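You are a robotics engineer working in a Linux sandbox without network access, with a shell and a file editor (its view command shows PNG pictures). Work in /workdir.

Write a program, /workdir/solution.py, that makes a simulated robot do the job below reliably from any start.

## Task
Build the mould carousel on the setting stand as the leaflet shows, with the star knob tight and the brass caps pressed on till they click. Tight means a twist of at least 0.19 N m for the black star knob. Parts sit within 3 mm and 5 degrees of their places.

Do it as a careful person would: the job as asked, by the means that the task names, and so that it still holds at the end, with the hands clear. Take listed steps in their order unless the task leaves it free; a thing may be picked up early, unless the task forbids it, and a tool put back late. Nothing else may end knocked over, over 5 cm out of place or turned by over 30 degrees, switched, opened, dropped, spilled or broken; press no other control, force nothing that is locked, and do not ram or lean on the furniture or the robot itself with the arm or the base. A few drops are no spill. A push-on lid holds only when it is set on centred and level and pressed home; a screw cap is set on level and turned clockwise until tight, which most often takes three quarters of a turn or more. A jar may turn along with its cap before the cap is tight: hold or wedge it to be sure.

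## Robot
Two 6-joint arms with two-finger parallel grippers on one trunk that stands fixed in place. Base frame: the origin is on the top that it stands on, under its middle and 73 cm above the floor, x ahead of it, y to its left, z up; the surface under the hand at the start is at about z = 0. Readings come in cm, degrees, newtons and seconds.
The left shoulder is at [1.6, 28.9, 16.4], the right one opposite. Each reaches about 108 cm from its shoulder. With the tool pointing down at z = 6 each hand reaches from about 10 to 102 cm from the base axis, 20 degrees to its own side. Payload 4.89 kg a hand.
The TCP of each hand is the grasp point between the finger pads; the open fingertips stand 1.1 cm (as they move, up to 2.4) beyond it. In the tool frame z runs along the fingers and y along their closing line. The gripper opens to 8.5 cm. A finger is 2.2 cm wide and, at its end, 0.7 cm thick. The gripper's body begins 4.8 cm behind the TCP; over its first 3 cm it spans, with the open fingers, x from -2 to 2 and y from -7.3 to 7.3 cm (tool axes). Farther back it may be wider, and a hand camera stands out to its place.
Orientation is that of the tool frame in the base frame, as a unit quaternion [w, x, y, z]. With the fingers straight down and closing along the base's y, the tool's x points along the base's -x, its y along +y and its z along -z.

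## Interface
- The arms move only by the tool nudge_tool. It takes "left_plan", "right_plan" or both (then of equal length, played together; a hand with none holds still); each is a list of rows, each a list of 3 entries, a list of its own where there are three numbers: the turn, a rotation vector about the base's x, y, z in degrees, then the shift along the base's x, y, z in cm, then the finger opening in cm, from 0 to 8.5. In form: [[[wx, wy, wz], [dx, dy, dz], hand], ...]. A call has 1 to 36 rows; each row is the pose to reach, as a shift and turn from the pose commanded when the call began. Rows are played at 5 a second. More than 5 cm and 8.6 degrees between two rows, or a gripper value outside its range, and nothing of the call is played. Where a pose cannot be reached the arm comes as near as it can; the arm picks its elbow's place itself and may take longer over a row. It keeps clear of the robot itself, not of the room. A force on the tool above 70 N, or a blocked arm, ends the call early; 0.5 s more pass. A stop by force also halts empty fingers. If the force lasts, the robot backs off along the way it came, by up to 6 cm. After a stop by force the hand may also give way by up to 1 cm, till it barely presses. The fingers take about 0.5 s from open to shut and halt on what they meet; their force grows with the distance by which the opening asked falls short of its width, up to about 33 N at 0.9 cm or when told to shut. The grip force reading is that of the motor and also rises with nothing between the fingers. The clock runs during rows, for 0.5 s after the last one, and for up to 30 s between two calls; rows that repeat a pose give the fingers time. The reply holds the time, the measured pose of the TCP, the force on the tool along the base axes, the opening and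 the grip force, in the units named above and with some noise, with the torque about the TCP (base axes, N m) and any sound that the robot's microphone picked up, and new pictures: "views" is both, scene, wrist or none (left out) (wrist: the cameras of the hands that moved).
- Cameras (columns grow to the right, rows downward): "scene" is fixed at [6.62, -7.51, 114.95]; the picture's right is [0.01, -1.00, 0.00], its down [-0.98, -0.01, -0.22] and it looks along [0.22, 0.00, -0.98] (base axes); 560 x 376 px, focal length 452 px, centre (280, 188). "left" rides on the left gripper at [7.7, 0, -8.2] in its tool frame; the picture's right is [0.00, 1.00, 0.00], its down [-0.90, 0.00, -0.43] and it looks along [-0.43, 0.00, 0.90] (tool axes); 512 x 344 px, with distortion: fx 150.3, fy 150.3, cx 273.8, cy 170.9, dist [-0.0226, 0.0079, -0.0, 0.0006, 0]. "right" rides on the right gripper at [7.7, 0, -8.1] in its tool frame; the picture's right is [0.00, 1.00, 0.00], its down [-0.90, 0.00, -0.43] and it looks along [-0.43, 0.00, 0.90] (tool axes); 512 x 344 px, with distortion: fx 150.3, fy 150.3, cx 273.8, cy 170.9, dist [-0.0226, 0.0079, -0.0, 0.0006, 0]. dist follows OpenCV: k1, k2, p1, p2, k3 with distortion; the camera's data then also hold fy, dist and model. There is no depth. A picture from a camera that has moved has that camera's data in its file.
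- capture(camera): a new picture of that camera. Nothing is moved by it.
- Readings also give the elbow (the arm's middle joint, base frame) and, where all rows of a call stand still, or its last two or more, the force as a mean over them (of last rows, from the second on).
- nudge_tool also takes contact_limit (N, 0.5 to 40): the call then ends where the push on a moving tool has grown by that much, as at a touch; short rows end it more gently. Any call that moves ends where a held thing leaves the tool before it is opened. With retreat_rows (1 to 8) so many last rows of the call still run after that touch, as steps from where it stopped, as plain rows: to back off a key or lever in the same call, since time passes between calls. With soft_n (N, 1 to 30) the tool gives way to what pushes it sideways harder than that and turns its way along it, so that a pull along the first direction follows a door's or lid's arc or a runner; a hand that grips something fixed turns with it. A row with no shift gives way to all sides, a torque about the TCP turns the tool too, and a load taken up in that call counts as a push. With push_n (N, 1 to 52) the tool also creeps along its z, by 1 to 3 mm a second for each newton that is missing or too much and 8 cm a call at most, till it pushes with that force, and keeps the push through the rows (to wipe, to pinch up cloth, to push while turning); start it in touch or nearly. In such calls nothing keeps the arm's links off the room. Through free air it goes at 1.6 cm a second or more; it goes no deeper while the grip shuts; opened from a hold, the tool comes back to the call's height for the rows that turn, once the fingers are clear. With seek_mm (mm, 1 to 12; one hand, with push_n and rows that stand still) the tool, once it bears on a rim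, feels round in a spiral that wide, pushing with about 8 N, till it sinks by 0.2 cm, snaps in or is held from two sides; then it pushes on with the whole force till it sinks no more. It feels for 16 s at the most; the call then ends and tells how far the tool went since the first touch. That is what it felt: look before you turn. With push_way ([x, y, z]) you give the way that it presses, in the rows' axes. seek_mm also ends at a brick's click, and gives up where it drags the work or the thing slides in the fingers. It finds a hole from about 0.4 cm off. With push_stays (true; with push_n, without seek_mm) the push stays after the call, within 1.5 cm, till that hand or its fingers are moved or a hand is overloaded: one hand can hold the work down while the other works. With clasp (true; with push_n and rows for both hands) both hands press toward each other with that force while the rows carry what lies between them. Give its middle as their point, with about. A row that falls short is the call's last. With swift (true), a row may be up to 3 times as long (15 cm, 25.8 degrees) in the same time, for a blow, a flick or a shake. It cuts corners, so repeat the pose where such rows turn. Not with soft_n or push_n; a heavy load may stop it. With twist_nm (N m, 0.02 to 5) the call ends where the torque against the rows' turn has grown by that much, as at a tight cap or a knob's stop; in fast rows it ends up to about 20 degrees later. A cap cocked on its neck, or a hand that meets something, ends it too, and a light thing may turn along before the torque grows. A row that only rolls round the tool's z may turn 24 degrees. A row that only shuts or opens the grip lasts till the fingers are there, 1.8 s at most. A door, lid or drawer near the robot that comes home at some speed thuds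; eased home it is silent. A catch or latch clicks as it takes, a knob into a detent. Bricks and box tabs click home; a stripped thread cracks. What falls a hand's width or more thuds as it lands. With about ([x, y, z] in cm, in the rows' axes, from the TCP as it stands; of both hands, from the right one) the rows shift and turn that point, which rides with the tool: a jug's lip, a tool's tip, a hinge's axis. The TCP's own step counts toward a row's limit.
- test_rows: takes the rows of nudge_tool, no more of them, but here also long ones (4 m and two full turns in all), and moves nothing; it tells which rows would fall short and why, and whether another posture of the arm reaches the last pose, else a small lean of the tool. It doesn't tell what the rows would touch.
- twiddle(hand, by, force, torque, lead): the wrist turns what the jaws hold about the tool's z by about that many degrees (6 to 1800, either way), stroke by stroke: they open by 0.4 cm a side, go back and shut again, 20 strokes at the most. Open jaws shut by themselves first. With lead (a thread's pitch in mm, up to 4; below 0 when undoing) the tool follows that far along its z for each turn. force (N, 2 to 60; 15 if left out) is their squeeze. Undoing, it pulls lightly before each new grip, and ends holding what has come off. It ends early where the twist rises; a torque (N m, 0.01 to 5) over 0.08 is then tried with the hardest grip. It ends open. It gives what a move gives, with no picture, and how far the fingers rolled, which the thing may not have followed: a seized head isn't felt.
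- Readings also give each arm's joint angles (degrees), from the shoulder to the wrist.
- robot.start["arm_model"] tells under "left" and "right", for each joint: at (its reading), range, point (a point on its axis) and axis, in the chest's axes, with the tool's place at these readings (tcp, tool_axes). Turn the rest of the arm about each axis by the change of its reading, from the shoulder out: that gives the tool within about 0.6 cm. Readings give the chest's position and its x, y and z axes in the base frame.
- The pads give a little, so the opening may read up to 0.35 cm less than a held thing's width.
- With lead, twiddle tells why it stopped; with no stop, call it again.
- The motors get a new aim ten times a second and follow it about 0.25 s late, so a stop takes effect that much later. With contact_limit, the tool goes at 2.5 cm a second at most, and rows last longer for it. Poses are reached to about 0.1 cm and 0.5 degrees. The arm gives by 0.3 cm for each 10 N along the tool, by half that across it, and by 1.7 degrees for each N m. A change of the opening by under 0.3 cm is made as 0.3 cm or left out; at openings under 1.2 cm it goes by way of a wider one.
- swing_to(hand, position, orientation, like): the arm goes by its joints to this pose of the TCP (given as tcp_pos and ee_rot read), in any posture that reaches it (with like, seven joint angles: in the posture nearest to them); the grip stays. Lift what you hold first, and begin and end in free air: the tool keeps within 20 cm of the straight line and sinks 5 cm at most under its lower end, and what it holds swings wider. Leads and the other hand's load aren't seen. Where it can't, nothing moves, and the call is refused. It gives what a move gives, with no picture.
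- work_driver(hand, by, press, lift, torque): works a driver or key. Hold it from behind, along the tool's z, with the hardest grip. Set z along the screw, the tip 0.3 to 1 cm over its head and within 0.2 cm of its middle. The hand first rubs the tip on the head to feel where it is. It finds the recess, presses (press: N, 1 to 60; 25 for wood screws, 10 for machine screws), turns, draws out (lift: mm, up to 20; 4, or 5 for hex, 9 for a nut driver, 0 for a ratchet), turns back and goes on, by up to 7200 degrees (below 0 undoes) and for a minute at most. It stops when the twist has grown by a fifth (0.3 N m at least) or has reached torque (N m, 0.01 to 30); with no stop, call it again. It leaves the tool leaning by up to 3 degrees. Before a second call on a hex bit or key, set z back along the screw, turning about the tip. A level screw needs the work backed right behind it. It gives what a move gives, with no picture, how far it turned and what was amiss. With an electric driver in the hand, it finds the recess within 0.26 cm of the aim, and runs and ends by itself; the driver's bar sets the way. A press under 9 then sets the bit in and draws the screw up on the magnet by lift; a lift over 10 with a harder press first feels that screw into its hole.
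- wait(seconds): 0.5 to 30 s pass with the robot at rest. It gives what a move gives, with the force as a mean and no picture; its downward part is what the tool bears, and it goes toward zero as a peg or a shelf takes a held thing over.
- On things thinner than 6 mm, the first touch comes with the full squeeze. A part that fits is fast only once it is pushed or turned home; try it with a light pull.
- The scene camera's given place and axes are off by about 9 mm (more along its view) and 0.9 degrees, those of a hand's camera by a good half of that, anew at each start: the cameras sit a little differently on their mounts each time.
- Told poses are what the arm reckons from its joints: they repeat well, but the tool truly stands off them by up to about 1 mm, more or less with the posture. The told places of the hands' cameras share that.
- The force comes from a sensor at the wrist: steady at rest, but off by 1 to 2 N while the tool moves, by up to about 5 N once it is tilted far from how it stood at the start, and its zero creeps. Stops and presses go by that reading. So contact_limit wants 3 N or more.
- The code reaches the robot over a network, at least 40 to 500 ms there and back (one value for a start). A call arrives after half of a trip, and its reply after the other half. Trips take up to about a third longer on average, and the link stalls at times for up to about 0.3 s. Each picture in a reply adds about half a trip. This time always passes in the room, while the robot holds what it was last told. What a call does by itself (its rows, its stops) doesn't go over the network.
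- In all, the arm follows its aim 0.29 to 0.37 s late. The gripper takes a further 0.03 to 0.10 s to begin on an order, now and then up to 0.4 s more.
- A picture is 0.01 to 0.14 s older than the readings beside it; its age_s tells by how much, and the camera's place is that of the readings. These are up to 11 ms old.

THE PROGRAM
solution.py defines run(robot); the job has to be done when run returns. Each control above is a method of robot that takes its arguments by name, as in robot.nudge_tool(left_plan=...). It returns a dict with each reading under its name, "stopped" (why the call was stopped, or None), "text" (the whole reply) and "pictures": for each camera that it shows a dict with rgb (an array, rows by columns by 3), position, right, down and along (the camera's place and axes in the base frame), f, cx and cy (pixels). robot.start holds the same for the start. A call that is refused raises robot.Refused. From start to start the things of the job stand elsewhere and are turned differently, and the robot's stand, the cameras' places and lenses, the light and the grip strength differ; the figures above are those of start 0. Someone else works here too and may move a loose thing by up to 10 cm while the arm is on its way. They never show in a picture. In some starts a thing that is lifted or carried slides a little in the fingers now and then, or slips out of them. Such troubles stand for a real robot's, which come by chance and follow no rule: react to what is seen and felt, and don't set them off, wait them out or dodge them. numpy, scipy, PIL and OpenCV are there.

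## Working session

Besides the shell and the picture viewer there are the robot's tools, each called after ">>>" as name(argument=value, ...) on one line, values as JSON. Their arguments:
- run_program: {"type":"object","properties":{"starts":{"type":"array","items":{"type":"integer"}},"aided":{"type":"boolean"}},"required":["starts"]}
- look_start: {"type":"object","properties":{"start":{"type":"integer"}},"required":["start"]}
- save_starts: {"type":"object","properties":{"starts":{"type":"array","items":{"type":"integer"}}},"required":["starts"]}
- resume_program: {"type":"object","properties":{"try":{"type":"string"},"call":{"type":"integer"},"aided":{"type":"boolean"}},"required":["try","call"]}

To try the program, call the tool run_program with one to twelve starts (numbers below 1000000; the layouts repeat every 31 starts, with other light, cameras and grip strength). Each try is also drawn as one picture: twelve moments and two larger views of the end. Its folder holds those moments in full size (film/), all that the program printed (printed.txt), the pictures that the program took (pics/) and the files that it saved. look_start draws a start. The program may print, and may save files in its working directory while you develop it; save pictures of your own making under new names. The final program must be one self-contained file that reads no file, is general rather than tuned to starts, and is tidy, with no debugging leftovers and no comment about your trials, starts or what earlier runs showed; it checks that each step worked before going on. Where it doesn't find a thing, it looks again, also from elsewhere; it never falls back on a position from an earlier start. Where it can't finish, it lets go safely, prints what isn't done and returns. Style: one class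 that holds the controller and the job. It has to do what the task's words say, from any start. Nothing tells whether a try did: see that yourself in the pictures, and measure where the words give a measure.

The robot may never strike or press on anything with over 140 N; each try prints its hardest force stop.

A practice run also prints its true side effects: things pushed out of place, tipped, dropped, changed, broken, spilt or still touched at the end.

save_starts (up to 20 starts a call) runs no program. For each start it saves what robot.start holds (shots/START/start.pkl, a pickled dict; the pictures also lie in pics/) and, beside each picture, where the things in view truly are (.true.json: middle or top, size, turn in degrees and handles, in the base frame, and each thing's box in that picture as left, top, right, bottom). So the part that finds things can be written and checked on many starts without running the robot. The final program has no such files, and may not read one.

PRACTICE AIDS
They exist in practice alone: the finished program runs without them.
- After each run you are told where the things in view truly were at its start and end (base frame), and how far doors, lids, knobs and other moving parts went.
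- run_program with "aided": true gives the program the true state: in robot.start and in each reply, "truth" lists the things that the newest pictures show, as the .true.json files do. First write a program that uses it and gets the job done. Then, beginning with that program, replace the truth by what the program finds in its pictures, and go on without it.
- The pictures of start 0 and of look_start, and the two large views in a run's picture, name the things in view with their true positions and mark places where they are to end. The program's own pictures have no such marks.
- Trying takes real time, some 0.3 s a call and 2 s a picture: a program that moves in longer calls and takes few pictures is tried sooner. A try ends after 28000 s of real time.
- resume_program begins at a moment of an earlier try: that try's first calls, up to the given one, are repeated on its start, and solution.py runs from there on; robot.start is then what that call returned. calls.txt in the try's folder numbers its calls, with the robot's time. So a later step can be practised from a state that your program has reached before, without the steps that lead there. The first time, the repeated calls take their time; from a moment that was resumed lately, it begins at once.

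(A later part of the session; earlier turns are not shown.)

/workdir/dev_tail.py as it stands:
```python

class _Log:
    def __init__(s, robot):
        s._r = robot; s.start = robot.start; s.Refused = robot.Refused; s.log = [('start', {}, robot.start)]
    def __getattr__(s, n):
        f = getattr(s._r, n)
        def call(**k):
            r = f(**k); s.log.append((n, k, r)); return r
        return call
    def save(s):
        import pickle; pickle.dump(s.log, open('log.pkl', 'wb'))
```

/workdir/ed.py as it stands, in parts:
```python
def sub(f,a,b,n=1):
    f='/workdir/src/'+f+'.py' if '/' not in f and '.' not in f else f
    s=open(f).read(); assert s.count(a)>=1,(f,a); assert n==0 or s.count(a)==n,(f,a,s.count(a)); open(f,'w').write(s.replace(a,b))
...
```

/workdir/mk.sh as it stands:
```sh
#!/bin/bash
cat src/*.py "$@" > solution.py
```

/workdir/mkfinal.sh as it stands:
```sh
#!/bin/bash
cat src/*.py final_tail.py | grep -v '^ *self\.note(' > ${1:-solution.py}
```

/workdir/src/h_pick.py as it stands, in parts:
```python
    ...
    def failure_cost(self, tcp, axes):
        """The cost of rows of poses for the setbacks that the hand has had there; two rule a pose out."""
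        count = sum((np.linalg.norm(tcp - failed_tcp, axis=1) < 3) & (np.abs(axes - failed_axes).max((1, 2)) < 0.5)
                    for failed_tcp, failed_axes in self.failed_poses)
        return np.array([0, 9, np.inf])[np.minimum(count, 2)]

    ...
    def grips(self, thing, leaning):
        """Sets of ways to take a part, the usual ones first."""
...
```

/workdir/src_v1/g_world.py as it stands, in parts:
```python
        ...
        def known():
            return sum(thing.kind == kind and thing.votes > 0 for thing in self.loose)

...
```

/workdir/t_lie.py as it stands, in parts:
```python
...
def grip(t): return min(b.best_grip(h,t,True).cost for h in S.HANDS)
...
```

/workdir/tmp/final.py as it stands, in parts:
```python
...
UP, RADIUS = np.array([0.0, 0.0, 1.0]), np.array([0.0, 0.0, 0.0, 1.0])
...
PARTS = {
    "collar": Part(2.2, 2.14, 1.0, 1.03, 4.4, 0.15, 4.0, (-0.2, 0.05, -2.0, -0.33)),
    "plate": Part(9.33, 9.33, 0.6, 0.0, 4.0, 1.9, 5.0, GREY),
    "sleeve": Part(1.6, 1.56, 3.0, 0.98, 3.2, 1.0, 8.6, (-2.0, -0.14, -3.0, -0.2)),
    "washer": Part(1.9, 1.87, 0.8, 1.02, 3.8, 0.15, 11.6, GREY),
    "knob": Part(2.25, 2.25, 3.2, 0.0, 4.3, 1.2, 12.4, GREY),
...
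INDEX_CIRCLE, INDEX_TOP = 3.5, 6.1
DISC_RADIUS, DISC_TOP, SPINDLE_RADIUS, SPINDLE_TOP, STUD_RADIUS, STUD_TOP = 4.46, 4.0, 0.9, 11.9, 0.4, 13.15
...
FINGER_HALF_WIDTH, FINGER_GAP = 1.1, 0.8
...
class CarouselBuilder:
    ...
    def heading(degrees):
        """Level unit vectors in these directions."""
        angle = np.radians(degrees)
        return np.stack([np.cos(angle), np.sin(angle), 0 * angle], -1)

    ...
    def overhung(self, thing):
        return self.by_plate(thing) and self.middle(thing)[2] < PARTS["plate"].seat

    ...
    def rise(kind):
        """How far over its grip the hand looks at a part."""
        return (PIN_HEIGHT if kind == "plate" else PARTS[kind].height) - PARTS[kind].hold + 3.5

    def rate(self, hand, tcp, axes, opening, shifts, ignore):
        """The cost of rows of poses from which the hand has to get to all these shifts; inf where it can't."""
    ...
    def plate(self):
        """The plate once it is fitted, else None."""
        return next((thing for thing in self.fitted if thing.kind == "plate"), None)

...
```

```bash
cd /workdir && cat src/h_pick.py
```

```text
    # ------------------------------------------------------------------ taking and carrying

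    def load_spheres(self, hand):
        """Spheres in the tool frame that cover what the hand holds, or None."""
        if self.held is None or self.held.hand != hand:
            return None
        part = PARTS[self.held.thing.kind]
        size = min(max(part.height / 2, 0.7), 1.2)
        rim = (part.foot - 0.7 * size) * self.heading(np.linspace(0, 360, int(4 * part.foot) + 1)[1:])
        centres = np.vstack([rim + z * UP for z in np.arange(0.6 * size, part.height + 0.1, 1.4 * size)])
        if self.held.thing.kind == "plate":
            centres = np.vstack([centres, 0.45 * rim + 0.4 * UP]
                                + [PIN_CIRCLE * self.heading(FIFTHS) + z * UP for z in (2.5, 4.5, 6.5)])
        return np.column_stack([self.held.offset + centres @ self.held.axes.T, np.full(len(centres), size)])

    def grip_point(self, kind, axes):
        """Where a part's foot lies in the tool frame when it is taken standing, with these tool axes."""
        part, lean = PARTS[kind], axes[..., 2, 0]
        along = -FINGER_HALF_WIDTH * np.clip(1.5 * lean, -0.8, 0.8)
        drop = part.hold + np.abs(lean) * (FINGER_HALF_WIDTH - np.abs(along))
        tip = np.stack([along, 0 * along, self.fingertip(part.width) + 0 * along], -1)
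        onward = np.cross(axes[..., :, 1], UP) * np.sign(lean)[..., None]
        deeper = 0.3 * min(part.height, 3) * lean[..., None] ** 2 * np.einsum("...ij,...i->...j", axes, onward)
        return tip - drop[..., None] * axes[..., 2, :] + deeper

    def turning_point(self, kind, tilts, pitches):
        """Where a fallen part's foot lies in the tool frame, for fingers that clear the table at both tilts."""
        angles = np.radians(np.stack(pitches, -1))
        ups = np.stack([np.sin(angles), -np.cos(angles)], -1)
        heights = (ups[..., 1] * self.fingertip(PARTS[kind].width) - FINGER_HALF_WIDTH * np.abs(ups[..., 0])
                   + [np.subtract(*self.posture(kind, tilt)) for tilt in tilts])
        return np.insert(np.linalg.solve(ups, heights[..., None])[..., 0], 1, 0.0, axis=-1)

    @staticmethod
    def rise(kind):
        """How far over its grip the hand looks at a part."""
        return (PIN_HEIGHT if kind == "plate" else PARTS[kind].height) - PARTS[kind].hold + 3.5

    def rate(self, hand, tcp, axes, opening, shifts, ignore):
        """The cost of rows of poses from which the hand has to get to all these shifts; inf where it can't."""
        joints = self.joints_for(hand, tcp, axes)
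        spare = np.where(np.isfinite(joints).all(1), 1.2, -1.0)
        for shift in shifts:
            free = spare > 0
            shifted = self.joints_for(hand, (tcp + shift)[free], axes[free])
            spare[free] = np.minimum(spare[free], self.clearance(hand, shifted, opening, ignore))
        stretch = np.maximum(0.6 - joints[:, 2], 0)
        return np.where(spare > 0, 3 * (1.2 - spare) + 0.3 * np.abs(joints[:, 5]) + 4 * stretch, np.inf)

    def failure_cost(self, tcp, axes):
        """The cost of rows of poses for the setbacks that the hand has had there; two rule a pose out."""
        count = sum((np.linalg.norm(tcp - failed_tcp, axis=1) < 3) & (np.abs(axes - failed_axes).max((1, 2)) < 0.5)
                    for failed_tcp, failed_axes in self.failed_poses)
        return np.array([0, 9, np.inf])[np.minimum(count, 2)]

    def standing_grips(self, thing, pitches, period):
        """Rows of ways to take a standing part.

        Each has the tool's axes, the part's foot in the base frame and in the tool frame, the part's yaw,
        a cost, and the part's tilt and the tool's pitch at which the part is put down.
        """
        period = {"plate": 36, "knob": 60}.get(thing.kind, period)
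        turns, pitches = (v.ravel() for v in np.meshgrid(np.arange(0, 360, period), pitches))
        axes = self.tool(thing.yaw + turns + 30 * (thing.kind == "knob"), pitches)
        return axes, thing.place, self.grip_point(thing.kind, axes), thing.yaw, np.abs(pitches) / 12, 0, pitches

    def turning_grips(self, thing, period):
        """Ways to take a fallen part so that a change of pitch stands it up, or lays it down if it is upside down."""
        kind, tilt, middling = thing.kind, thing.tilt, TURNING_PITCHES.mean()
        period = {"knob": 60}.get(kind, period) if tilt == 180 else 180
        turns, pitches = (v.ravel() for v in np.meshgrid(np.arange(0, 360, period), TURNING_PITCHES))
        goal = min(FALLEN[kind]) if tilt == 180 else 0
        backward = pitches > middling if tilt == 180 or kind == "sleeve" else turns == 0
        yaws = thing.yaw + turns + np.where(backward, 0, 180)
        after = pitches + np.where(backward, goal - tilt, tilt - goal)
        turnable = np.abs(after - middling) <= np.ptp(TURNING_PITCHES) / 2
        return (self.tool(thing.yaw + turns + 30 * (period == 60), pitches),
                self.foot_for(kind, self.middle(thing), yaws, tilt),
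                self.turning_point(kind, (tilt, goal), (pitches, after)), yaws,
                np.abs(pitches + after - 2 * middling) / 24 + 6 * ~turnable,
                np.where(turnable, goal, tilt), np.where(turnable, after, pitches))

    def endwise_grips(self, thing):
        """Ways to take a lying part by its two ends, which serve only to move it."""
        height = PARTS[thing.kind].height
        turns, pitches = (v.ravel() for v in np.meshgrid([90, 270], TURNING_PITCHES))
        axes = self.tool(thing.yaw + turns, pitches)
        offsets = (self.fingertip(height) - 0.9) * UP - height / 2 * self.frame(thing.yaw, thing.tilt)[:, 2] @ axes
        return axes, thing.place, offsets, thing.yaw, 9 + np.abs(pitches) / 24, thing.tilt, pitches

    def grips(self, thing, leaning):
        """Sets of ways to take a part, the usual ones first."""
        part = PARTS[thing.kind]
        if not thing.tilt:
            yield self.standing_grips(thing, PITCHES if leaning else [0], 15)
            if leaning:
                yield self.standing_grips(thing, TURNING_PITCHES, 2.5)
        else:
            yield self.turning_grips(thing, 15)
            if thing.tilt == 180:
                yield self.turning_grips(thing, 2.5)
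            elif abs(part.height - part.width) < 0.6:
                yield self.endwise_grips(thing)

    def best_grip(self, hand, thing, leaning, liked=None):
        """The best way for this hand to take a part; its cost is inf if there is none."""
        kind = thing.kind
        for axes, feet, offsets, yaws, costs, tilts, pitches in () if self.overhung(thing) else self.grips(thing, leaning):
            tcp = feet - np.einsum("nij,nj->ni", axes, offsets)
            costs = costs + self.failure_cost(tcp, axes) + self.rate(
                hand, tcp, axes, PARTS[kind].width + 2 * FINGER_GAP, np.linspace(0.2 * UP, self.rise(kind) * UP, 4), [thing])
            if liked is not None:
                costs -= 1.5 * (np.abs(axes - liked).max((1, 2)) < 0.1)
            best = costs.argmin()
            if np.isfinite(costs[best]):
                yaw, tilt, pitch = (v[best] for v in np.broadcast_arrays(yaws, tilts, pitches))
                return SimpleNamespace(cost=costs[best], tcp=tcp[best], axes=axes[best], offset=offsets[best],
                                       yaw=yaw, tilt=tilt, pitch=pitch)
        return SimpleNamespace(cost=np.inf)

    def take(self, hand, thing, leaning):
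        """Looks at a part from close above, takes it and lifts it."""
        kind, width, lift, liked = thing.kind, PARTS[thing.kind].width, self.rise(thing.kind) * UP, None
        for _ in range(4):
            grip = self.best_grip(hand, thing, leaning, liked)
            if np.isinf(grip.cost):
                raise Setback(f"no room to take the {kind}")
            tcp, axes = self.pose(hand)
            if liked is not None and np.linalg.norm(grip.tcp + lift - tcp) < 1.2 and np.abs(grip.axes - axes).max() < 0.1:
                break
            self.opening[hand] = width + 2 * FINGER_GAP
            self.last_seen, self.trying = thing.place, (grip.tcp, grip.axes)
            self.travel(hand, grip.tcp + lift, grip.axes)
            if not any(thing is shown for shown in self.notice(self.take_picture(hand))) or thing.doubtful:
                thing.votes -= 4
                raise Setback(f"the {kind} is not where it was seen")
            liked = grip.axes
        else:
            raise Setback(f"the {kind} does not keep its place")
        self.go(hand, grip.tcp + lift, grip.axes, 0.1)
        if self.lower(hand, self.pose(hand)[0][2] - grip.tcp[2]):
            self.slide(hand, lift)
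            thing.votes -= 2
            raise Setback(f"the fingers met something on the way to the {kind}")
        if np.linalg.norm(self.pose(hand)[0] - grip.tcp) > 0.5:
            self.failed_poses.append(self.trying)
            raise Setback(f"the arm fell short of the {kind}")
        self.set_fingers(hand, width - 1.3)
        if not self.gripping(hand, kind):
            self.set_fingers(hand, width + 2 * FINGER_GAP)
            self.slide(hand, lift)
            thing.votes -= 2
            raise Setback(f"the fingers did not close on the {kind}")
        picture = self.take_picture(hand)
        tcp, axes = self.pose(hand)
        place = np.append((tcp + axes @ grip.offset)[:2], thing.place[2])
        swing = 4.0 if kind in ("plate", "knob") and not thing.tilt else 0.0
        place, yaw = self.fit_resting([picture], kind, place, grip.yaw, 0.25, swing, thing.tilt)
        error = axes.T @ (place - tcp) - grip.offset
        self.held = SimpleNamespace(hand=hand, thing=thing, offset=grip.offset + error * [1, 0, 1], aside=error[1],
                                    axes=axes.T @ self.frame(yaw, thing.tilt), tilt=grip.tilt, pitch=grip.pitch,
                                    seating=None)
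        self.loose, self.trying = [other for other in self.loose if other is not thing], None
        if self.slide(hand, lift, step=2.0)["stopped"] or not self.gripping(hand, kind):
            raise Setback(f"the {kind} did not come up with the hand")

    def gripping(self, hand, kind):
        return -0.6 < self.readings[hand + "_gripper_width"] - PARTS[kind].width < 0.65

    def foot(self):
        """Where the held part's foot is."""
        tcp, axes = self.pose(self.held.hand)
        return tcp + axes @ self.held.offset

    def check_hold(self):
        """Looks how far the held part has slid down in the fingers; gives a picture of what lies beyond it."""
        hand, kind = self.held.hand, self.held.thing.kind
        if not self.gripping(hand, kind):
            raise Setback(f"the {kind} has left the fingers")
        picture, part, axes = self.take_picture(hand), PARTS[kind], self.pose(hand)[1]
        place = self.foot() + self.held.aside * axes[:, 1]
        found = self.fit([picture], kind, place - 0.5 * UP, axes @ self.held.axes, [[0, 0, 0.8, 0, 0, 0]])[0]
        self.note("slip", kind, (place - found)[2], self.held.offset.copy(), self.held.aside)
        if (place - found)[2] > 0.12:
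            self.held.offset += axes.T @ (found - place)
        rim = found + (part.foot + 0.15) * self.heading(np.arange(0, 360, 20.0))
        picture.clear &= ~self.covered(picture, np.vstack([rim, rim + part.height * UP]))
        return picture

    def let_go(self, lift):
        """Opens the fingers and rises; gives the part, at the place where it was left."""
        hand, thing = self.held.hand, self.held.thing
        thing.place, thing.yaw = self.foot(), self.yaw_of(self.pose(hand)[1] @ self.held.axes)
        self.held = None
        self.set_fingers(hand, PARTS[thing.kind].width + 1.2)
        self.slide(hand, lift * UP, step=2.5)
        return thing

    def free_spots(self, kind, near):
        """Places on the table with room round them for a part and a hand, the nearest and roomiest first."""
        xs, ys = np.arange(14, self.back_wall - 10, 3.0), np.arange(self.side_wall + 12, 50, 3.0)
        spots = np.stack(np.broadcast_arrays(xs[:, None], ys, 0.0), -1).reshape(-1, 3)
        room = np.minimum(self.things_distance(spots + 0.3 * UP), self.room_distance(spots) - 4) - PARTS[kind].foot
        headroom = np.minimum(self.things_distance(spots + 12 * UP), self.room_distance(spots + 12 * UP))
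        free = (room > 1.5) & (np.linalg.norm(spots - self.stand.place, axis=1) > CLEAR_RADIUS + 3)
        for tcp, _ in self.failed_poses:
            free &= np.hypot(*(spots - tcp).T[:2]) > PARTS[kind].foot + 6
        cost = np.linalg.norm(spots - near, axis=1) - 6 * np.minimum(room, 5) - 5 * np.minimum(headroom, 11)
        return spots[free][np.argsort(cost[free])]

    def set_aside(self, taker):
        """Puts the held part on the table, as upright as the grip allows, where this hand can take it well."""
        hand, kind, tilt = self.held.hand, self.held.thing.kind, self.held.tilt
        lift, rest = self.rise(kind), self.posture(kind, tilt)[0]
        axes = self.tool(np.arange(0, 360, 20.0), self.held.pitch)
        for spot in self.free_spots(kind, self.foot() * [1, 1, 0])[:150]:
            tcp = spot + rest * UP - axes @ self.held.offset
            cost = self.rate(hand, tcp, axes, PARTS[kind].width + 1.2, (0.5 * UP, lift * UP), ())
            there = SimpleNamespace(kind=kind, place=spot + rest * UP, tilt=tilt,
                                    yaw=self.yaw_of(axes[cost.argmin()] @ self.held.axes))
            if cost.min() < 4 and self.best_grip(taker, there, False).cost < 2:
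                break
        else:
            raise Setback(f"no free spot for the {kind}")
        self.travel(hand, tcp[cost.argmin()] + lift * UP, axes[cost.argmin()])
        self.lower(hand, self.foot()[2] - rest + 0.1)
        if not self.gripping(hand, kind):
            raise Setback(f"the {kind} has left the fingers")
        if self.foot()[2] > rest + 0.7:
            self.failed_poses.append(self.pose(hand))
            self.slide(hand, lift * UP)
            self.check_hold()
            raise Setback(f"something stands where the {kind} was to be put down")
        thing = self.let_go(lift)
        thing.place[2], thing.distance, thing.doubtful, thing.tilt = rest, np.inf, bool(thing.tilt), tilt
        self.loose.append(thing)

    def huddle(self, thing):
        """A loose part and those that all but touch it."""
        return [other for other in self.loose if np.linalg.norm(self.middle(other) - self.middle(thing))
                < self.extent(thing)[0] + self.extent(other)[0] + 1.5]

    def best_shove(self, hand, thing):
        """The best way for this hand's shut fingers to push a part to a place with more room."""
        middle, radius, touching = self.middle(thing), self.extent(thing)[0], self.huddle(thing)
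        yaws, pitches, turns, lengths = (v.ravel() for v in np.meshgrid(
            np.arange(0, 360, 15), (-40, -20, 0, 20, 40, 55, 65, 72), (0, 70, 90, 110, 180, 250, 270, 290), (5, 9)))
        axes, ways = self.tool(yaws, pitches), self.heading(yaws + turns)
        along, lean = axes[:, :, 2], np.abs(axes[:, 2, :1])
        tips = middle - (radius + 1.7) * ways + 0.8 * along * [1, 1, 0] + (0.25 + FINGER_HALF_WIDTH * lean) * UP
        tcp, sweep, back = tips - self.fingertip(0) * along, (lengths[:, None] + 1) * ways, -7 * along
        track = middle + 0.4 * UP + np.linspace(0 * ways, lengths[:, None] * ways, 6)
        gaps = np.minimum(self.things_distance(track, touching), self.room_distance(track))
        ends = track[[0, -1]] * [1, 1, 0]
        before, room = np.min([*(self.things_distance(ends + z * UP, touching) for z in (0.4, 5.3, 12)),
                               self.room_distance(ends) - 4,
                               *(np.hypot(*(ends - SHOULDER * side).T[:2]).T - 18 for side in MIRROR.values())], 0)
        cost = (2 * np.maximum(8 - room, 0) + np.abs(pitches) / 40 + 1.5 * (turns % 180 == 0) + 0.2 * lengths
                + self.failure_cost(tcp, axes))
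        cost[(gaps.min(0) < min(gaps[0, 0], PARTS[thing.kind].foot) - 0.4) | (room < before + 1)] = np.inf
        coming = [share * back for share in (0, 0.33, 0.67, 1)]
        going = [share * sweep + out * back for share in (0.33, 0.67, 1) for out in (0, 0.5, 1)]
        for shifts, ignore in ((coming, ()), (going, touching)):
            left = np.isfinite(cost)
            cost[left] += self.rate(hand, tcp[left], axes[left], 0.0, [shift[left] for shift in shifts], ignore) / 2
        best = cost.argmin()
        return SimpleNamespace(cost=cost[best], hand=hand, thing=thing, tcp=tcp[best], axes=axes[best],
                               sweep=sweep[best], back=back[best])

    def shove(self, thing):
        """Pushes a part out of a place where it cannot be taken, and looks where it has got to."""
        huddle = [one for one in self.huddle(thing) if one.kind != "plate" or one is thing]
        plan = min((self.best_shove(hand, one) for one in huddle for hand in HANDS),
                   key=lambda one: one.cost + 6 * (one.thing is not thing))
        self.note("shove", thing.kind, self.middle(thing), plan.cost, plan.hand, self.middle(plan.thing), plan.sweep, plan.back)
        self.last_seen = thing.place
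        if np.isinf(plan.cost):
            thing.votes -= 4
            raise Setback(f"no room to take the {thing.kind}")
        self.failed_poses.append((plan.tcp, plan.axes))
        self.opening[plan.hand] = 0.0
        self.travel(plan.hand, plan.tcp + plan.back, plan.axes)
        self.go(plan.hand, plan.tcp + plan.back, plan.axes, 0.1)
        if not self.slide(plan.hand, -plan.back, step=0.4, contact_limit=6)["stopped"]:
            self.slide(plan.hand, plan.sweep, step=0.3, contact_limit=10)
        self.slide(plan.hand, plan.back - 0.05 * plan.sweep, step=1.5)
        self.loose = [other for other in self.loose if not any(other is one for one in huddle)]
        self.opening[plan.hand] = 8.5
        self.search(thing.kind, self.middle(thing) + plan.sweep)
```

```bash
cd /workdir && cat src/i_fit.py final_tail.py dev1.py
```

```text
    # ------------------------------------------------------------------ fitting

    def seat(self, hand, kind, pin):
        """Where a part's foot belongs, as this arm reckons places."""
        place = self.spindle[hand] + PARTS[kind].seat * UP
        return place if pin is None else place + PIN_CIRCLE * self.heading(self.plate().yaw + FIFTHS[pin])

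    def plate(self):
        """The plate once it is fitted, else None."""
        return next((thing for thing in self.fitted if thing.kind == "plate"), None)

    def best_seating(self, hand, kind, pin, offset, own_axes):
        """Cost, TCP and tool axes of the best way to hold a part as low on its seat as the palm allows."""
        yaws = self.stand.index + 36 + FIFTHS if kind == "plate" else np.arange(0, 360, 7.5)
        axes = self.turn(yaws[:, None] * UP) @ own_axes.T
        tcp = self.seat(hand, kind, pin) - axes @ offset
        if pin is None:
            tcp[:, 2] = np.maximum(tcp[:, 2], STUD_TOP + 0.4 - PALM)
        above = self.entry(kind) + HOVER - PARTS[kind].seat
        under = [thing for thing in self.fitted if kind == "cap" and thing.kind == "cup" and thing.pin == pin]
        cost = self.rate(hand, tcp, axes, PARTS[kind].width + 1.2, np.linspace(0.4 * UP, above * UP, 4), under)
        return cost.min(), tcp[cost.argmin()], axes[cost.argmin()]

    @staticmethod
    def entry(kind):
        """The height of the tip that a part is slid over."""
        return PARTS["plate"].seat + PIN_HEIGHT if COUNTS[kind] > 1 else STUD_TOP

    def fetch(self, kind, pin):
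        """Takes a part from straight above, by a hand that can fit it; moves or rights it first if need be."""
        upright = self.tool(0.0)
        fitters = {hand: self.best_seating(hand, kind, pin, self.grip_point(kind, upright), upright.T)[0]
                   for hand in HANDS}
        if np.isinf(min(fitters.values())):
            raise Setback(f"neither hand has room to fit the {kind}")
        for _ in range(7):
            self.settle_doubts()
            ways = []
            for thing in self.loose:
                for hand in HANDS if thing.kind == kind and thing.votes > 0 and not thing.doubtful else ():
                    extra = 0.5 * self.parked(hand)
                    direct = np.inf if thing.tilt else self.best_grip(hand, thing, False).cost + fitters[hand]
                    ways.append((direct + extra, hand, thing, False))
                    if direct > 7:
                        ways.append((self.best_grip(hand, thing, True).cost + 8 + extra, hand, thing, True))
            if not ways:
                raise Setback(f"no loose {kind} is to be seen")
            cost, hand, thing, leaning = min(ways, key=lambda way: way[0])
            if np.isinf(cost):
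                self.make_room(thing)
                continue
            self.take(hand, thing, leaning)
            if not leaning:
                return
            self.set_aside(min(fitters, key=fitters.get))
        raise Setback(f"the {kind} could not be taken from above")

    def make_room(self, thing):
        """Looks closer at what hems a part in, then plans nearer to the robot's links, at last pushes the part out."""
        for picture in () if self.overhung(thing) else self.circle(self.looker(thing.place), thing.place, STUD_TOP + 6):
            self.carve(picture)
            self.notice(picture, [thing.kind])
        if not any(thing is other for other in self.loose):
            return
        for leeway in (0.0, 0.8, 1.6):
            self.leeway = leeway
            if any(np.isfinite(self.best_grip(hand, thing, True).cost) for hand in HANDS):
                return
        self.shove(thing)

    def carry(self, pin):
        """Carries the held part over its seat, with the hand turned as suits the seat."""
        hand, kind = self.held.hand, self.held.thing.kind
        cost, _, axes = self.best_seating(hand, kind, pin, self.held.offset, self.held.axes)
        if np.isinf(cost):
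            raise Setback(f"no room to fit the {kind}")
        self.held.seating, self.clicked = axes, False
        self.hover(pin)

    def hover(self, pin):
        hand, kind, axes = self.held.hand, self.held.thing.kind, self.held.seating
        over = self.seat(hand, kind, pin) * [1, 1, 0] + (self.entry(kind) + HOVER) * UP
        self.travel(hand, over - axes @ self.held.offset, axes)
        self.twist_zero = self.slide(hand, (0, 0, 0), rest=2)[hand + "_torque"][2]

    def fasten(self, pin):
        """Makes the held part fast on its seat, if it is of such a kind, and lets go of it."""
        hand, kind = self.held.hand, self.held.thing.kind
        if kind == "knob":
            self.screw_knob()
        if kind == "cap":
            self.press_cap()
            self.centre_plate(pin)
        thing = self.let_go(self.entry(kind) + HOVER - self.foot()[2])
        if kind == "plate":
            thing.yaw -= (thing.yaw - self.stand.index) % 72 - 36
        thing.place, thing.pin = self.seat(hand, kind, pin), pin
        self.fitted.append(thing)
        self.note("seen", kind, self.take_picture(hand).camera)

    def aim(self, pin):
        """Looks where the held part's seat is, since the plate has play."""
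        hand, kind, picture = self.held.hand, self.held.thing.kind, self.check_hold()
        if pin is None:
            return self.seat(hand, kind, pin)
        place, yaw = self.fit_resting(
            [picture], "carousel", self.seat(hand, "plate", None), self.plate().yaw, 0.25, 4.5)
        self.note("aim", place - self.spindle[hand], (yaw - self.plate().yaw + 180) % 360 - 180)
        place += PIN_CIRCLE * self.heading(yaw + FIFTHS[pin]) - self.held.aside * self.pose(hand)[1][:, 1]
        return np.append(place[:2], PARTS[kind].seat)

    def slide_on(self, pin):
        """Lowers the held part over its pin or the spindle as far as it goes, feeling for the way if need be."""
        hand, kind, axes = self.held.hand, self.held.thing.kind, self.held.seating
        for width in (4, 7):
            seat = self.aim(pin)
            lowest = max(seat[2], self.entry(kind) + 0.4 - PALM - self.held.offset[2])
            home = {"knob": STUD_TOP + 0.15, "cap": seat[2] + 0.4}.get(kind, lowest + 0.2)
            self.go(hand, seat * [1, 1, 0] + (self.entry(kind) + 0.8) * UP - axes @ self.held.offset, axes, 0.04)
            self.lower(hand, self.foot()[2] - max(lowest - 0.1, home - 0.35))
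            self.note("down", self.foot() - seat)
            for attempt in range(6):
                before = self.foot()[2]
                if before > home or kind == "knob":
                    self.push(hand, 9, seek_mm=width)
                    self.note("seek", self.foot() - seat)
                if kind == "plate" and home < self.foot()[2] < INDEX_TOP + 0.3:
                    self.feel_for_index(home)
                if not self.gripping(hand, kind):
                    raise Setback(f"the {kind} has left the fingers")
                if self.foot()[2] < home:
                    return
                if self.foot()[2] > self.entry(kind) - 0.3 or (attempt and self.foot()[2] > before - 0.25):
                    break
            self.slide(hand, (self.entry(kind) + HOVER - self.foot()[2]) * UP, step=1.0, contact_limit=20)
        raise Setback(f"the {kind} does not slide on")

    def feel_for_index(self, home):
        """Turns the plate to and fro on the red pin till one of its holes drops over it."""
        for turn in (4, -8, 13, -18):
            rows = [(share * turn * UP, (0, 0, 0)) for share in np.linspace(0, 1, 2 * abs(turn) + 1)[1:]]
            self.play(self.held.hand, rows, push_n=5, twist_nm=0.15)
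            self.note("index", self.foot())
            if self.foot()[2] < INDEX_TOP - 0.7:
                self.push(self.held.hand, 7)
            if self.foot()[2] < home:
                return

    def free_roll(self, hand, way):
        """How far the wrist can roll this way (1 is anticlockwise), in whole sixths of a turn."""
        tcp, axes = self.pose(hand)
        rolled = self.turn(way * np.arange(15, 241, 15.0)[:, None] * UP) @ axes
        joints = self.joints_for(hand, np.tile(tcp, (len(rolled), 1)), rolled)
        free = (self.clearance(hand, joints, PARTS["knob"].width + 1.4) > 0) & (np.abs(joints[:, 5]) < 2.6)
        return 60 * (np.logical_and.accumulate(free).sum() // 4)

    def screw_knob(self):
        """Runs the knob down its thread stroke by stroke, then tightens it in small steps."""
        hand, width = self.held.hand, PARTS["knob"].width
        start, turned = self.foot()[2], 0
        while True:
            if turned > 360 * 12:
                raise Setback("the knob does not come tight")
            stroke = self.free_roll(hand, -1)
            if stroke:
                rows = [(-angle * UP, (0, 0, 0)) for angle in np.arange(7.5, stroke + 1, 7.5)]
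                before = self.pose(hand)[1]
                if self.play(hand, rows, push_n=5, twist_nm=0.11)["stopped"]:
                    if self.tighten_knob():
                        self.note("tight", turned, start, self.foot())
                        return
                    stroke = -self.turn_between(before, self.pose(hand)[1])[2] % 360
                turned += stroke
                self.note("stroke", turned, self.foot(), self.readings[hand + "_torque"][2])
            if not self.gripping(hand, "knob"):
                raise Setback("the knob has left the fingers")
            foot = max(min(start, STUD_TOP) - THREAD_PITCH * turned / 360, PARTS["knob"].seat)
            self.set_fingers(hand, width + 1.4)
            back = self.free_roll(hand, 1)
            axes = self.tool(self.yaw_of(self.pose(hand)[1]) + back)
            if back:
                self.play(hand, [(angle * UP, (0, 0, 0)) for angle in np.arange(20, back + 1, 20.0)])
            self.held.offset = self.grip_point("knob", axes)
            self.go(hand, self.spindle[hand] + foot * UP - axes @ self.held.offset, axes, 0.05)
            self.set_fingers(hand, width - 1.3)

    def tighten_knob(self):
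        """Turns on in small steps while the knob resists; tells whether the twist was reached."""
        hand = self.held.hand
        for _ in range(10):
            twist = self.slide(hand, (0, 0, 0), rest=3)[hand + "_torque"][2] - self.twist_zero
            self.note("twist", twist)
            if twist > KNOB_TWIST:
                return True
            self.slide(hand, (0, 0, 0), -3 * UP)
        return False

    def press_cap(self):
        """Presses the held cap till it clicks, or till it withstands a light pull."""
        for force in (24, 34):
            self.push(self.held.hand, force)
            self.note("press", self.foot(), self.clicked)
            if self.clicked:
                return
        if not self.holds_fast():
            raise Setback("the cap does not click")

    def centre_plate(self, pin):
        """Turns the plate, by the cap in the fingers, to the middle of its play on the red pin."""
        hand, along = self.held.hand, self.heading(self.plate().yaw + FIFTHS[pin] + 90)
        self.push(hand, 3)
        for _ in range(3):
            off = (self.seat(hand, "cap", pin) - self.foot()) @ along
            self.note("centre", off)
            if abs(off) < 0.06 or self.slide(hand, off * along, contact_limit=8)["stopped"]:
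                return

    def holds_fast(self):
        """Tries the held part with a light pull, which takes it off its seat if it is loose."""
        hand, rise = self.held.hand, self.entry(self.held.thing.kind) + HOVER - self.foot()[2]
        self.slide(hand, 0.1 * UP, rest=2)
        return rise > 1 and bool(self.slide(hand, rise * UP, step=0.2, contact_limit=6)["stopped"])

    def clear_stand(self):
        """Moves away the parts that the plate would overhang."""
        for _ in range(12):
            self.settle_doubts()
            near = [thing for thing in self.loose if thing.kind != "plate" and thing.votes > 0 and not thing.doubtful
                    and np.linalg.norm(thing.place - self.stand.place) < CLEAR_RADIUS]
            ways = [(self.best_grip(hand, thing, True).cost + 1.5 * self.parked(hand), hand, thing)
                    for thing in near for hand in HANDS]
            if not ways:
                return
            cost, hand, thing = min(ways, key=lambda way: way[0])
            if np.isinf(cost):
                self.make_room(thing)
                continue
            self.take(hand, thing, True)
            self.set_aside(min(HANDS, key=lambda one: np.linalg.norm(self.stand.place - SHOULDER * MIRROR[one])
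                               - 10 * (one == hand)))

    # ------------------------------------------------------------------ the job

    def find_on_seat(self, pin):
        """Tells whether the part that left the fingers has slid onto its seat, and if so takes hold of it again."""
        hand, kind, axes = self.held.hand, self.held.thing.kind, self.held.seating
        part, seat = PARTS[kind], self.seat(hand, kind, pin)
        self.held.offset = self.grip_point(kind, axes)
        self.hover(pin)
        if kind == "collar":
            picture = self.take_picture(hand)
            face = self.project(picture, self.face(SimpleNamespace(kind=kind, place=seat, yaw=0.0, tilt=0)))
            return self.sample(self.coloured(picture, kind), face).mean() > 0.7
        if not self.lower(hand, self.foot()[2] - seat[2] - {"knob": 0.6}.get(kind, 0.1)):
            self.set_fingers(hand, part.width - 1.3)
            if self.gripping(hand, kind):
                return True
            self.set_fingers(hand, part.width + 1.2)
        self.slide(hand, (self.entry(kind) + HOVER - self.foot()[2]) * UP, step=2.0)
        return False

    def recover(self, kind, pin):
        """After a setback: puts down what is held or looks for what is lost; tells whether it is on its seat."""
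        if self.trying is not None:
            self.failed_poses.append(self.trying)
            self.trying = None
        if self.held is not None:
            hand, kind, self.last_seen = self.held.hand, self.held.thing.kind, self.foot()
            near_seat = self.held.seating is not None and np.linalg.norm(
                (self.foot() - self.seat(hand, kind, pin))[:2]) < 6
            if self.gripping(hand, kind):
                if near_seat and self.holds_fast():
                    return True
                self.set_aside(hand)
                return False
            self.set_fingers(hand, PARTS[kind].width + 1.2)
            if near_seat and self.find_on_seat(pin):
                return True
            self.held = None
        if self.missing(kind) > 0:
            self.search(kind, self.stand.place if self.last_seen is None else self.last_seen)
        return False

    def step(self, kind, pin):
        """Fits one part, trying anew after each setback."""
        setback, self.leeway = None, 0.0
        for _ in range(10):
            try:
                if not (setback and self.recover(kind, pin)):
                    if kind == "plate":
                        self.clear_stand()
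                    self.fetch(kind, pin)
                    self.carry(pin)
                    self.slide_on(pin)
                self.fasten(pin)
                return
            except Setback as error:
                self.note("SETBACK", str(error))
                setback = error
        raise setback

    def put_down(self):
        """Lets go safely of what is still held: on its pin, on a free spot, or on what is right under it."""
        hand, kind = self.held.hand, self.held.thing.kind
        threaded = self.held.seating is not None and self.foot()[2] < self.entry(kind) + 0.2
        if self.gripping(hand, kind) and not threaded:
            with suppress(Setback):
                return self.set_aside(hand)
            self.lower(hand, self.foot()[2])
        self.let_go(self.rise(kind) + 4)

    def build(self):
        """Does the job, leaves the hands clear and tells how far it got."""
        try:
            self.survey()
            for kind, pin in STEPS:
                self.step(kind, pin)
            print("The carousel is built: the knob is tight and all five caps are pressed on.")
        except Setback as error:
            undone = Counter(kind for kind, _ in STEPS[len(self.fitted):])
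            print(f"Stopped: {error}. Not fitted:", ", ".join(f"{count} x {kind}" for kind, count in undone.items()))
        finally:
            if self.held is not None:
                with suppress(Setback):
                    self.put_down()
            for hand in HANDS:
                with suppress(Setback):
                    self.park(hand)


def run(robot):
    CarouselBuilder(robot).build()

    def note(self, *a):
        self.robot.log.append(('note', a, {}))

class Dev(CarouselBuilder):
    armed = due = False
    def keep(self, i):
        import pickle
        pickle.dump({k: v for k, v in vars(self).items() if k not in ('robot', 'readings')}, open(f'state{i}.pkl', 'wb'))
        self.robot.log.append(('step', (i, STEPS[min(i, 19)], sum(n not in ('note', 'step', 'start') for n, _, _ in self.robot.log)), {}))
    def survey(self):
        import pickle
        if RESUME: vars(self).update(pickle.load(open(f'/workdir/runs/{RESUME[0]}/state{RESUME[1]}.pkl', 'rb')))
        else: super().survey()
        self.rng = getattr(self, 'rng', None) or np.random.default_rng(int(abs(self.stand.place[0]) * 1e6))
    def step(self, kind, pin):
        i = STEPS.index((kind, pin))
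        if i < len(self.fitted) or i >= LAST: return
        self.keep(i); self.due = i != 1 and self.rng.uniform() < RATE
        super().step(kind, pin)
        if i == LAST - 1: self.keep(LAST)
    def hover(self, pin):
        self.armed, self.due = self.due, False
        super().hover(pin)
    def play(self, hand, rows, **o):
        if not (self.armed and self.held and self.held.hand == hand): return super().play(hand, rows, **o)
        self.armed = False
        k = int(self.rng.uniform(LO, HI) * len(rows)); w = self.opening[hand]
        plan = [[list(map(float, t)), list(map(float, s)), w + 2.8 * (i >= k - 1)] for i, (t, s) in enumerate(rows[:k + 2])]
        self.readings = self.robot.nudge_tool(**{hand + '_plan': plan}, views='none')
        self.readings = self.robot.nudge_tool(**{hand + '_plan': [[[0, 0, 0], [0, 0, 0], w]] * 2}, views='none')
        self.note('STAGED', self.held.thing.kind, self.foot() - self.stand.place)
        raise Setback('staged drop')
def run(robot):
    import traceback
    robot = _Log(robot)
    try: Dev(robot).build()
    except Exception: print(traceback.format_exc()[-600:])
    finally: robot.save()
RESUME = None
LAST = 20
RATE, LO, HI = 0.0, 0.15, 0.95
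```

```bash
cd /workdir && ls runs | tail -20 && python3 lg.py 028_start72 n | tail -40
```

```text
025_start69
025_start70
025_start71
025_start83
025_start84
025_start85
026_start67
027_start64
028_start72
028_start73
028_start74
028_start75
028_start76
028_start77
028_start78
028_start79
028_start80
028_start81
028_start82
028_start98
  n down [ 0.04  0.06 -0.01]
  n seen cup right
  s 14 ('cup', 4) 395
404 930s l nudg 4 {} [ 28.08 -50.82  10.56] [ 0.7  0.  -0.6] [-0.04  0.09 -0.01] 2.79  4 : the held thing left the tool
  n SETBACK the cup did not come up with the hand
  n examined cup [ 24.14 -50.34   2.29] 156.19 95.5 3 3 [0.84 1.95 0.91]
  n shove cup [ 22.04 -49.42   0.  ] 4.7 left [ 22.04 -49.42   0.  ] [-5.44  2.54  0.  ] [3.18 3.18 5.36]
  n examined cup [ 19.72 -48.59   2.29] 167.61 95.5 3 3 [1.   2.07 0.93]
  n shove cup [ 17.48 -48.09   0.  ] 3.85 left [ 17.48 -48.09   0.  ] [-4.6   3.86  0.  ] [4.97 2.87 4.02]
  n examined cup [ 19.03 -47.77   2.29] 163.73 95.5 3 3 [0.94 1.99 0.83]
  n shove cup [ 16.83 -47.13   0.  ] 4.9 left [ 16.83 -47.13   0.  ] [-4.6   3.86  0.  ] [3.9  2.25 5.36]
  n examined cup [ 19.01 -47.89   2.29] 162.69 95.5 3 3 [0.95 1.95 0.81]
  n shove cup [ 16.82 -47.21   0.  ] 13.63 left [ 16.82 -47.21   0.  ] [-4.6   3.86  0.  ] [4.97 2.87 4.02]
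  n examined cup [ 18.96 -47.93   2.29] 161.72 95.5 3 3 [0.91 1.92 0.79]
  n shove cup [ 16.78 -47.21   0.  ] 13.96 left [ 16.78 -47.21   0.  ] [-4.6   3.86  0.  ] [3.9  2.25 5.36]
  n examined cup [ 18.94 -48.06   2.29] 159.56 95.5 3 3 [0.9  1.98 0.87]
  n shove cup [ 16.8  -47.26   0.  ] 27.07 right [ 16.8  -47.26   0.  ] [-0.52 -5.98  0.  ] [4.35 1.16 5.36]
  n examined cup [36.25 -7.25  5.6 ] -0.0 0 0 0 [0. 0. 0.]
  n SETBACK no loose cup is to be seen
  n examined cup [ 17.95 -52.71   2.29] 154.74 95.5 3 3 [0.8  2.25 0.8 ]
  n shove cup [ 15.88 -51.73   0.  ] 9.19 left [ 15.88 -51.73   0.  ] [-4.6   3.86  0.  ] [5.49 3.17 2.96]
  n examined cup [ 18.02 -52.69   2.29] 153.76 95.5 3 3 [0.83 1.92 0.69]
  n shove cup [ 15.97 -51.67   0.  ] 17.97 left [ 15.97 -51.67   0.  ] [-4.6   3.86  0.  ] [5.49 3.17 2.96]
  n examined cup [ 18.   -52.67   2.29] 154.18 95.5 3 3 [0.83 1.91 0.63]
  n shove cup [ 15.94 -51.68   0.  ] inf left [ 15.94 -51.68   0.  ] [6. 0. 0.] [-4.5  -0.    5.36]
  n SETBACK no room to take the cup
  n shove cup [ 15.94 -51.68   0.  ] inf left [ 15.94 -51.68   0.  ] [6. 0. 0.] [-4.5  -0.    5.36]
  n SETBACK no room to take the cup
  n shove cup [ 16.22 -51.69   0.  ] inf left [ 16.22 -51.69   0.  ] [6. 0. 0.] [-4.5  -0.    5.36]
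  n SETBACK no room to take the cup
  n shove cup [ 15.98 -51.68   0.  ] inf left [ 15.98 -51.68   0.  ] [6. 0. 0.] [-4.5  -0.    5.36]
  n SETBACK no room to take the cup
  n shove cup [ 16.  -51.7   0. ] inf left [ 16.  -51.7   0. ] [6. 0. 0.] [-4.5  -0.    5.36]
  n SETBACK no room to take the cup
  n shove cup [ 15.99 -51.68   0.  ] inf left [ 15.99 -51.68   0.  ] [6. 0. 0.] [-4.5  -0.    5.36]
  n SETBACK no room to take the cup
  n shove cup [ 16.2  -51.67   0.  ] inf left [ 16.2  -51.67   0.  ] [6. 0. 0.] [-4.5  -0.    5.36]
  n SETBACK no room to take the cup
  n shove cup [ 16.01 -51.66   0.  ] inf left [ 16.01 -51.66   0.  ] [6. 0. 0.] [-4.5  -0.    5.36]
  n SETBACK no room to take the cup
```

```bash
cd /workdir && ./mk.sh dev1.py dev_tail.py && sed -i 's/^RESUME = None/RESUME = ("028_start72",14)/; s/^LAST = 20/LAST = 15/' solution.py && grep -n '^RESUME\|^LAST\|^RATE' solution.py && sed -n '403,408p' runs/028_start72/calls.txt | cut -c1-160
```

```text
1841:RESUME = ("028_start72",14)
1842:LAST = 15
1843:RATE, LO, HI = 0.0, 0.15, 0.95
403 928.2 s capture
404 929.8 s nudge_tool
405 931.4 s nudge_tool
406 935.0 s nudge_tool
407 935.2 s capture
408 942.5 s nudge_tool
```

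>>> resume_program(try="028_start72", call=405)

```text
start 72: the program ran to its end; ended at 1108 s after 69 calls; force stops 0; side effects: none; picture: runs/029_start72/film.png
truly, at the start (base frame, cm): bronze thrust collar middle [45.9, 31.6, 0.5], turned 19.0 degrees; carousel plate middle [25.9, 10.3, 3.5], turned 161.0 degrees; red spacer sleeve middle [41.9, 12.6, 1.5], turned -153.0 degrees; clamp washer middle [48.8, 4.4, 0.4], turned 7.0 degrees; blue seat ring middle [27.2, -35.1, 0.5], turned 101.0 degrees; nylon cup mould middle [41.0, -17.8, 2.3], turned 138.0 degrees; blue seat ring middle [24.6, -17.4, 0.5], turned -147.0 degrees; nylon cup mould middle [28.0, -51.0, 2.3], turned 7.0 degrees; blue seat ring middle [15.9, -20.4, 0.5], turned 105.0 degrees; nylon cup mould middle [37.9, -36.1, 2.3], turned -85.0 degrees; blue seat ring middle [48.7, -24.8, 0.5], turned 89.0 degrees; nylon cup mould middle [67.1, -35.9, 2.3], turned 144.0 degrees; blue seat ring middle [40.4, -53.4, 0.5], turned 154.0 degrees; nylon cup mould middle [35.0, -27.1, 2.3], turned -101.0 degrees; brass mould cap middle [51.2, -38.2, 0.7], turned 71.0 degrees; brass mould cap middle [26.0, -26.9, 0.7], turned 47.0 degrees
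truly, at the end (base frame, cm): carousel plate middle [35.7, -6.0, 8.5], turned 128.0 degrees; red spacer sleeve middle [35.7, -6.0, 10.1], turned -164.0 degrees; blue seat ring middle [37.5, 0.4, 6.1], turned 94.0 degrees; nylon cup mould middle [37.6, 0.4, 8.8], turned 144.0 degrees; blue seat ring middle [37.9, -12.2, 6.1], turned -97.0 degrees; nylon cup mould middle [30.5, -10.0, 8.8], turned 1.0 degrees; blue seat ring middle [30.2, -2.3, 6.1], turned 73.0 degrees; nylon cup mould middle [37.9, -12.1, 8.8], turned 4.0 degrees; nylon cup mould middle [30.2, -2.2, 8.8], turned 174.0 degrees; blue seat ring middle [30.5, -10.0, 6.1], turned 118.0 degrees; nylon cup mould middle [42.3, -5.8, 8.8], turned -71.0 degrees; brass mould cap middle [51.2, -38.2, 0.7], turned 71.0 degrees; brass mould cap middle [26.0, -26.9, 0.7], turned 47.0 degrees; brass mould cap middle [20.7, -4.4, 0.7], turned -100.0 degrees; brass mould cap middle [54.4, -49.9, 0.7], turned -28.0 degrees; brass mould cap middle [41.6, -42.1, 0.7], turned -50.0 degrees
The carousel is built: the knob is tight and all five caps are pressed on.
```

```bash
cd /workdir && python3 lg.py 029_start72 n | tail -20; python3 sm.py 029; cat sm.py
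```

```text
  s 14 ('cup', 4) 0
  n SETBACK the cup is not where it was seen
  n examined cup [ 24.13 -50.33   2.29] 156.35 95.5 3 3 [0.94 1.99 0.99]
  n examined cup [ 17.06 -31.75   2.29] 69.78 95.5 3 3 [0.96 1.97 1.02]
  n examined cup [ 20.06 -19.7    0.  ] -0.0 0 3 3 [2.32 1.07 1.38]
  n slip cup 0.01 [0.09 0.   4.47] 0.03
  n aim [-0.03 -0.05  5.  ] 1.36
  n down [ 0.08 -0.02  0.  ]
  n seen cup right
  s 15 ('cap', 0) 68
029_start72 step 15 calls 69 seeks 0 slips 
  step14: #2 cup moved;
   PRINT The carousel is built: the knob is tight and all five caps are pressed on.
# compact summary of runs: sm.py RUN...
import pickle,sys,glob,numpy as np
for run in sorted(sum((glob.glob(f'runs/{a}*') for a in sys.argv[1:]),[])):
    try: L=pickle.load(open(run+'/log.pkl','rb'))
    except Exception as e: print(run,e); continue
    c=0; out=[]; last=None; seeks=0; slips=[]; prev=None; line=None
    def add(s):
        global prev,line
        key=s.split(' ',1)[1]
        if line!=(last and last[0]): out.append(f'\n  step{last and last[0]}:'); line=last and last[0]; prev=None
        out.append('*' if key==prev else ' '+s+';'); prev=key
    for n,k,r in L:
        if n=='step': last=k
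        elif n=='note':
            if k[0]=='SETBACK' and k[1]!='staged drop': add(f'#{c} '+('DROP' if 'left the' in k[1] or 'come up' in k[1] else k[1][:70].replace('the ','').replace(' is not where it was seen',' moved').replace(' is to be seen','')))
            if k[0]=='STAGED': add(f'#{c} STAGED {k[1]} r{np.hypot(*k[2][:2]):.0f} z{k[2][2]:.0f}')
            if k[0]=='shove': add(f'#{c} shove {k[2][0]:.0f},{k[2][1]:.0f},{k[2][2]:.0f}') if np.isfinite(k[3]) else 0
            if k[0]=='seek': seeks+=1
            if k[0]=='slip' and k[2]>.25: slips.append(f'{k[1]}#{c}:{k[2]:.1f}')
        elif n!='start':
            c+=1
            if 'leant' in r.get('text',''): add(f"#{c} LEANT")
            if 'out of reach' in r.get('text',''): add(f"#{c} SHORT")
    print(run[5:],'step',last and last[0],'calls',c,'seeks',seeks,'slips',*slips,''.join(out))
    p=open(run+'/printed.txt').read().strip()
    if p and 'Setback' not in p: print('   PRINT',p[-300:].replace('\n',' / '))
```

```bash
cd /workdir && ./mkfinal.sh tmp/final.py && wc tmp/final.py && awk 'length>120{print FILENAME": "FNR": "length": "$0}' tmp/final.py; python3 -m pyflakes tmp/final.py 2>&1 | head; python3 -m pycodestyle --max-line-length=120 tmp/final.py 2>&1 | head -20; python3 - <<'E'
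import re,ast
s=open('tmp/final.py').read()
t=ast.parse(s)
names=set()
for n in t.body:
    if isinstance(n,ast.Assign):
        for x in ast.walk(n.targets[0]):
            if isinstance(x,ast.Name): names.add(x.id)
for n in ast.walk(t):
    if isinstance(n,ast.FunctionDef): names.add(n.name)
    if isinstance(n,(ast.Import,ast.ImportFrom)):
        for a in n.names: names.add(a.asname or a.name)
for n in sorted(names):
    if len(re.findall(r'\b'+n+r'\b',s))<2: print('unused',n)
# unused locals
for f in ast.walk(t):
    if isinstance(f,ast.FunctionDef):
        st={x.id for x in ast.walk(f) if isinstance(x,ast.Name) and isinstance(x.ctx,ast.Store)}|{a.arg for a in f.args.args}
        ld={x.id for x in ast.walk(f) if isinstance(x,ast.Name) and isinstance(x.ctx,ast.Load)}
        u=st-ld-{'_'}
        if u: print(f.name,u)
        if not ast.get_docstring(f): print('nodoc',f.name,end='; ')
E
cat final_tail.py
```

```text
  1791  11744 101900 tmp/final.py
tmp/final.py: 791: 121:         """Whether the picture shows this thing; an expected one may be hemmed in, and so may a lost one by the stand."""
tmp/final.py: 1011: 124:         posts = [(x, y, DISC_RADIUS, 0, DISC_TOP), (x, y, SPINDLE_RADIUS, 0, SPINDLE_TOP), (x, y, STUD_RADIUS, 0, STUD_TOP),
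tmp/final.py: 1165: 122:         """Looks for a part of this kind round a place, under the plate and all over the table, till one more is known."""
tmp/final.py: 1290: 123:         for axes, feet, offsets, yaws, costs, tilts, pitches in () if self.overhung(thing) else self.grips(thing, leaning):
tmp/final.py: 1293: 125:                 hand, tcp, axes, PARTS[kind].width + 2 * FINGER_GAP, np.linspace(0.2 * UP, self.rise(kind) * UP, 4), [thing])
tmp/final.py: 1311: 122:             if liked is not None and np.linalg.norm(grip.tcp + lift - tcp) < 1.2 and np.abs(grip.axes - axes).max() < 0.1:
python3.13: No module named pyflakes
python3.13: No module named pycodestyle
unused __init__
unused run
nodoc run; nodoc __init__; nodoc turn; nodoc turn_between; nodoc yaw_of; nodoc post_distance; nodoc other; nodoc pose; nodoc joints; nodoc parked; nodoc park; nodoc set_fingers; nodoc take_picture; nodoc camera_pose; nodoc coloured; nodoc overhung; nodoc missing; nodoc gripping; nodoc hover; nodoc leaning; nodoc dot; nodoc placed; nodoc apart; nodoc room; nodoc free_steps; nodoc grow; nodoc loop; nodoc polygon; nodoc worth_a_look; nodoc misfit; 

def run(robot):
    CarouselBuilder(robot).build()
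```

```bash
cd /workdir && cat ed.py && cat > tmp/p.py <<'E'
import sys; sys.path.insert(0,'/workdir')
from ed import *
sub('f_see','"""Whether the picture shows this thing; an expected one may be hemmed in, and so may a lost one by the stand."""','"""Whether the picture shows this thing; an expected one, or a lost one by the stand, may be hemmed in."""')
sub('g_world','''        posts = [(x, y, DISC_RADIUS, 0, DISC_TOP), (x, y, SPINDLE_RADIUS, 0, SPINDLE_TOP), (x, y, STUD_RADIUS, 0, STUD_TOP),
                 (*(self.stand.place + INDEX_CIRCLE * self.heading(self.stand.index))[:2], 0.25, 0, INDEX_TOP)]
''','''        index_pin = self.stand.place + INDEX_CIRCLE * self.heading(self.stand.index)
        posts = [(x, y, DISC_RADIUS, 0, DISC_TOP), (x, y, SPINDLE_RADIUS, 0, SPINDLE_TOP),
                 (x, y, STUD_RADIUS, 0, STUD_TOP), (*index_pin[:2], 0.25, 0, INDEX_TOP)]
''')
sub('g_world','"""Looks for a part of this kind round a place, under the plate and all over the table, till one more is known."""','"""Looks round a place, under the plate and all over the table, till one more part of this kind is known."""')
sub('h_pick','''        """Sets of ways to take a part, the usual ones first."""
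        part = PARTS[thing.kind]
        if not thing.tilt:''','''        """Sets of ways to take a part, the usual ones first; there are none under the plate."""
        part = PARTS[thing.kind]
        if self.overhung(thing):
            return
        if not thing.tilt:''')
sub('h_pick','''        kind = thing.kind
        for axes, feet, offsets, yaws, costs, tilts, pitches in () if self.overhung(thing) else self.grips(thing, leaning):
            tcp = feet - np.einsum("nij,nj->ni", axes, offsets)
            costs = costs + self.failure_cost(tcp, axes) + self.rate(
                hand, tcp, axes, PARTS[kind].width + 2 * FINGER_GAP, np.linspace(0.2 * UP, self.rise(kind) * UP, 4), [thing])
''','''        opening = PARTS[thing.kind].width + 2 * FINGER_GAP
        shifts = np.linspace(0.2 * UP, self.rise(thing.kind) * UP, 4)
        for axes, feet, offsets, yaws, costs, tilts, pitches in self.grips(thing, leaning):
            tcp = feet - np.einsum("nij,nj->ni", axes, offsets)
            costs = costs + self.failure_cost(tcp, axes) + self.rate(hand, tcp, axes, opening, shifts, [thing])
''')
sub('h_pick','''            if liked is not None and np.linalg.norm(grip.tcp + lift - tcp) < 1.2 and np.abs(grip.axes - axes).max() < 0.1:
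                break
''','''            over_it = np.linalg.norm(grip.tcp + lift - tcp) < 1.2 and np.abs(grip.axes - axes).max() < 0.1
            if over_it and liked is not None:
                break
''')
E
python3 tmp/p.py && ./mkfinal.sh tmp/final.py && awk 'length>120{print FILENAME": "FNR": "length": "$0}' tmp/final.py; python3 -c "import ast;ast.parse(open('/workdir/tmp/final.py').read())"
```

```text
def sub(f,a,b,n=1):
    f='/workdir/src/'+f+'.py' if '/' not in f and '.' not in f else f
    s=open(f).read(); assert s.count(a)>=1,(f,a); assert n==0 or s.count(a)==n,(f,a,s.count(a)); open(f,'w').write(s.replace(a,b))
def swap(f,name,new):
    """replace method `name` (with decorators) by new text"""
    import re
    f='/workdir/src/'+f+'.py'; s=open(f).read()
    m=re.search(r'(    @\w+\n)*    def '+name+r'\(.*?(?=\n\n    (?:@|def |# ---)|\Z)',s,re.S); assert m,name
    end='\n' if m.end()==len(s) else ''
    s=s[:m.start()]+new.strip('\n')+end+s[m.end():] if new else s[:m.start()].rstrip('\n')+end+s[m.end():]
    open(f,'w').write(s)
```

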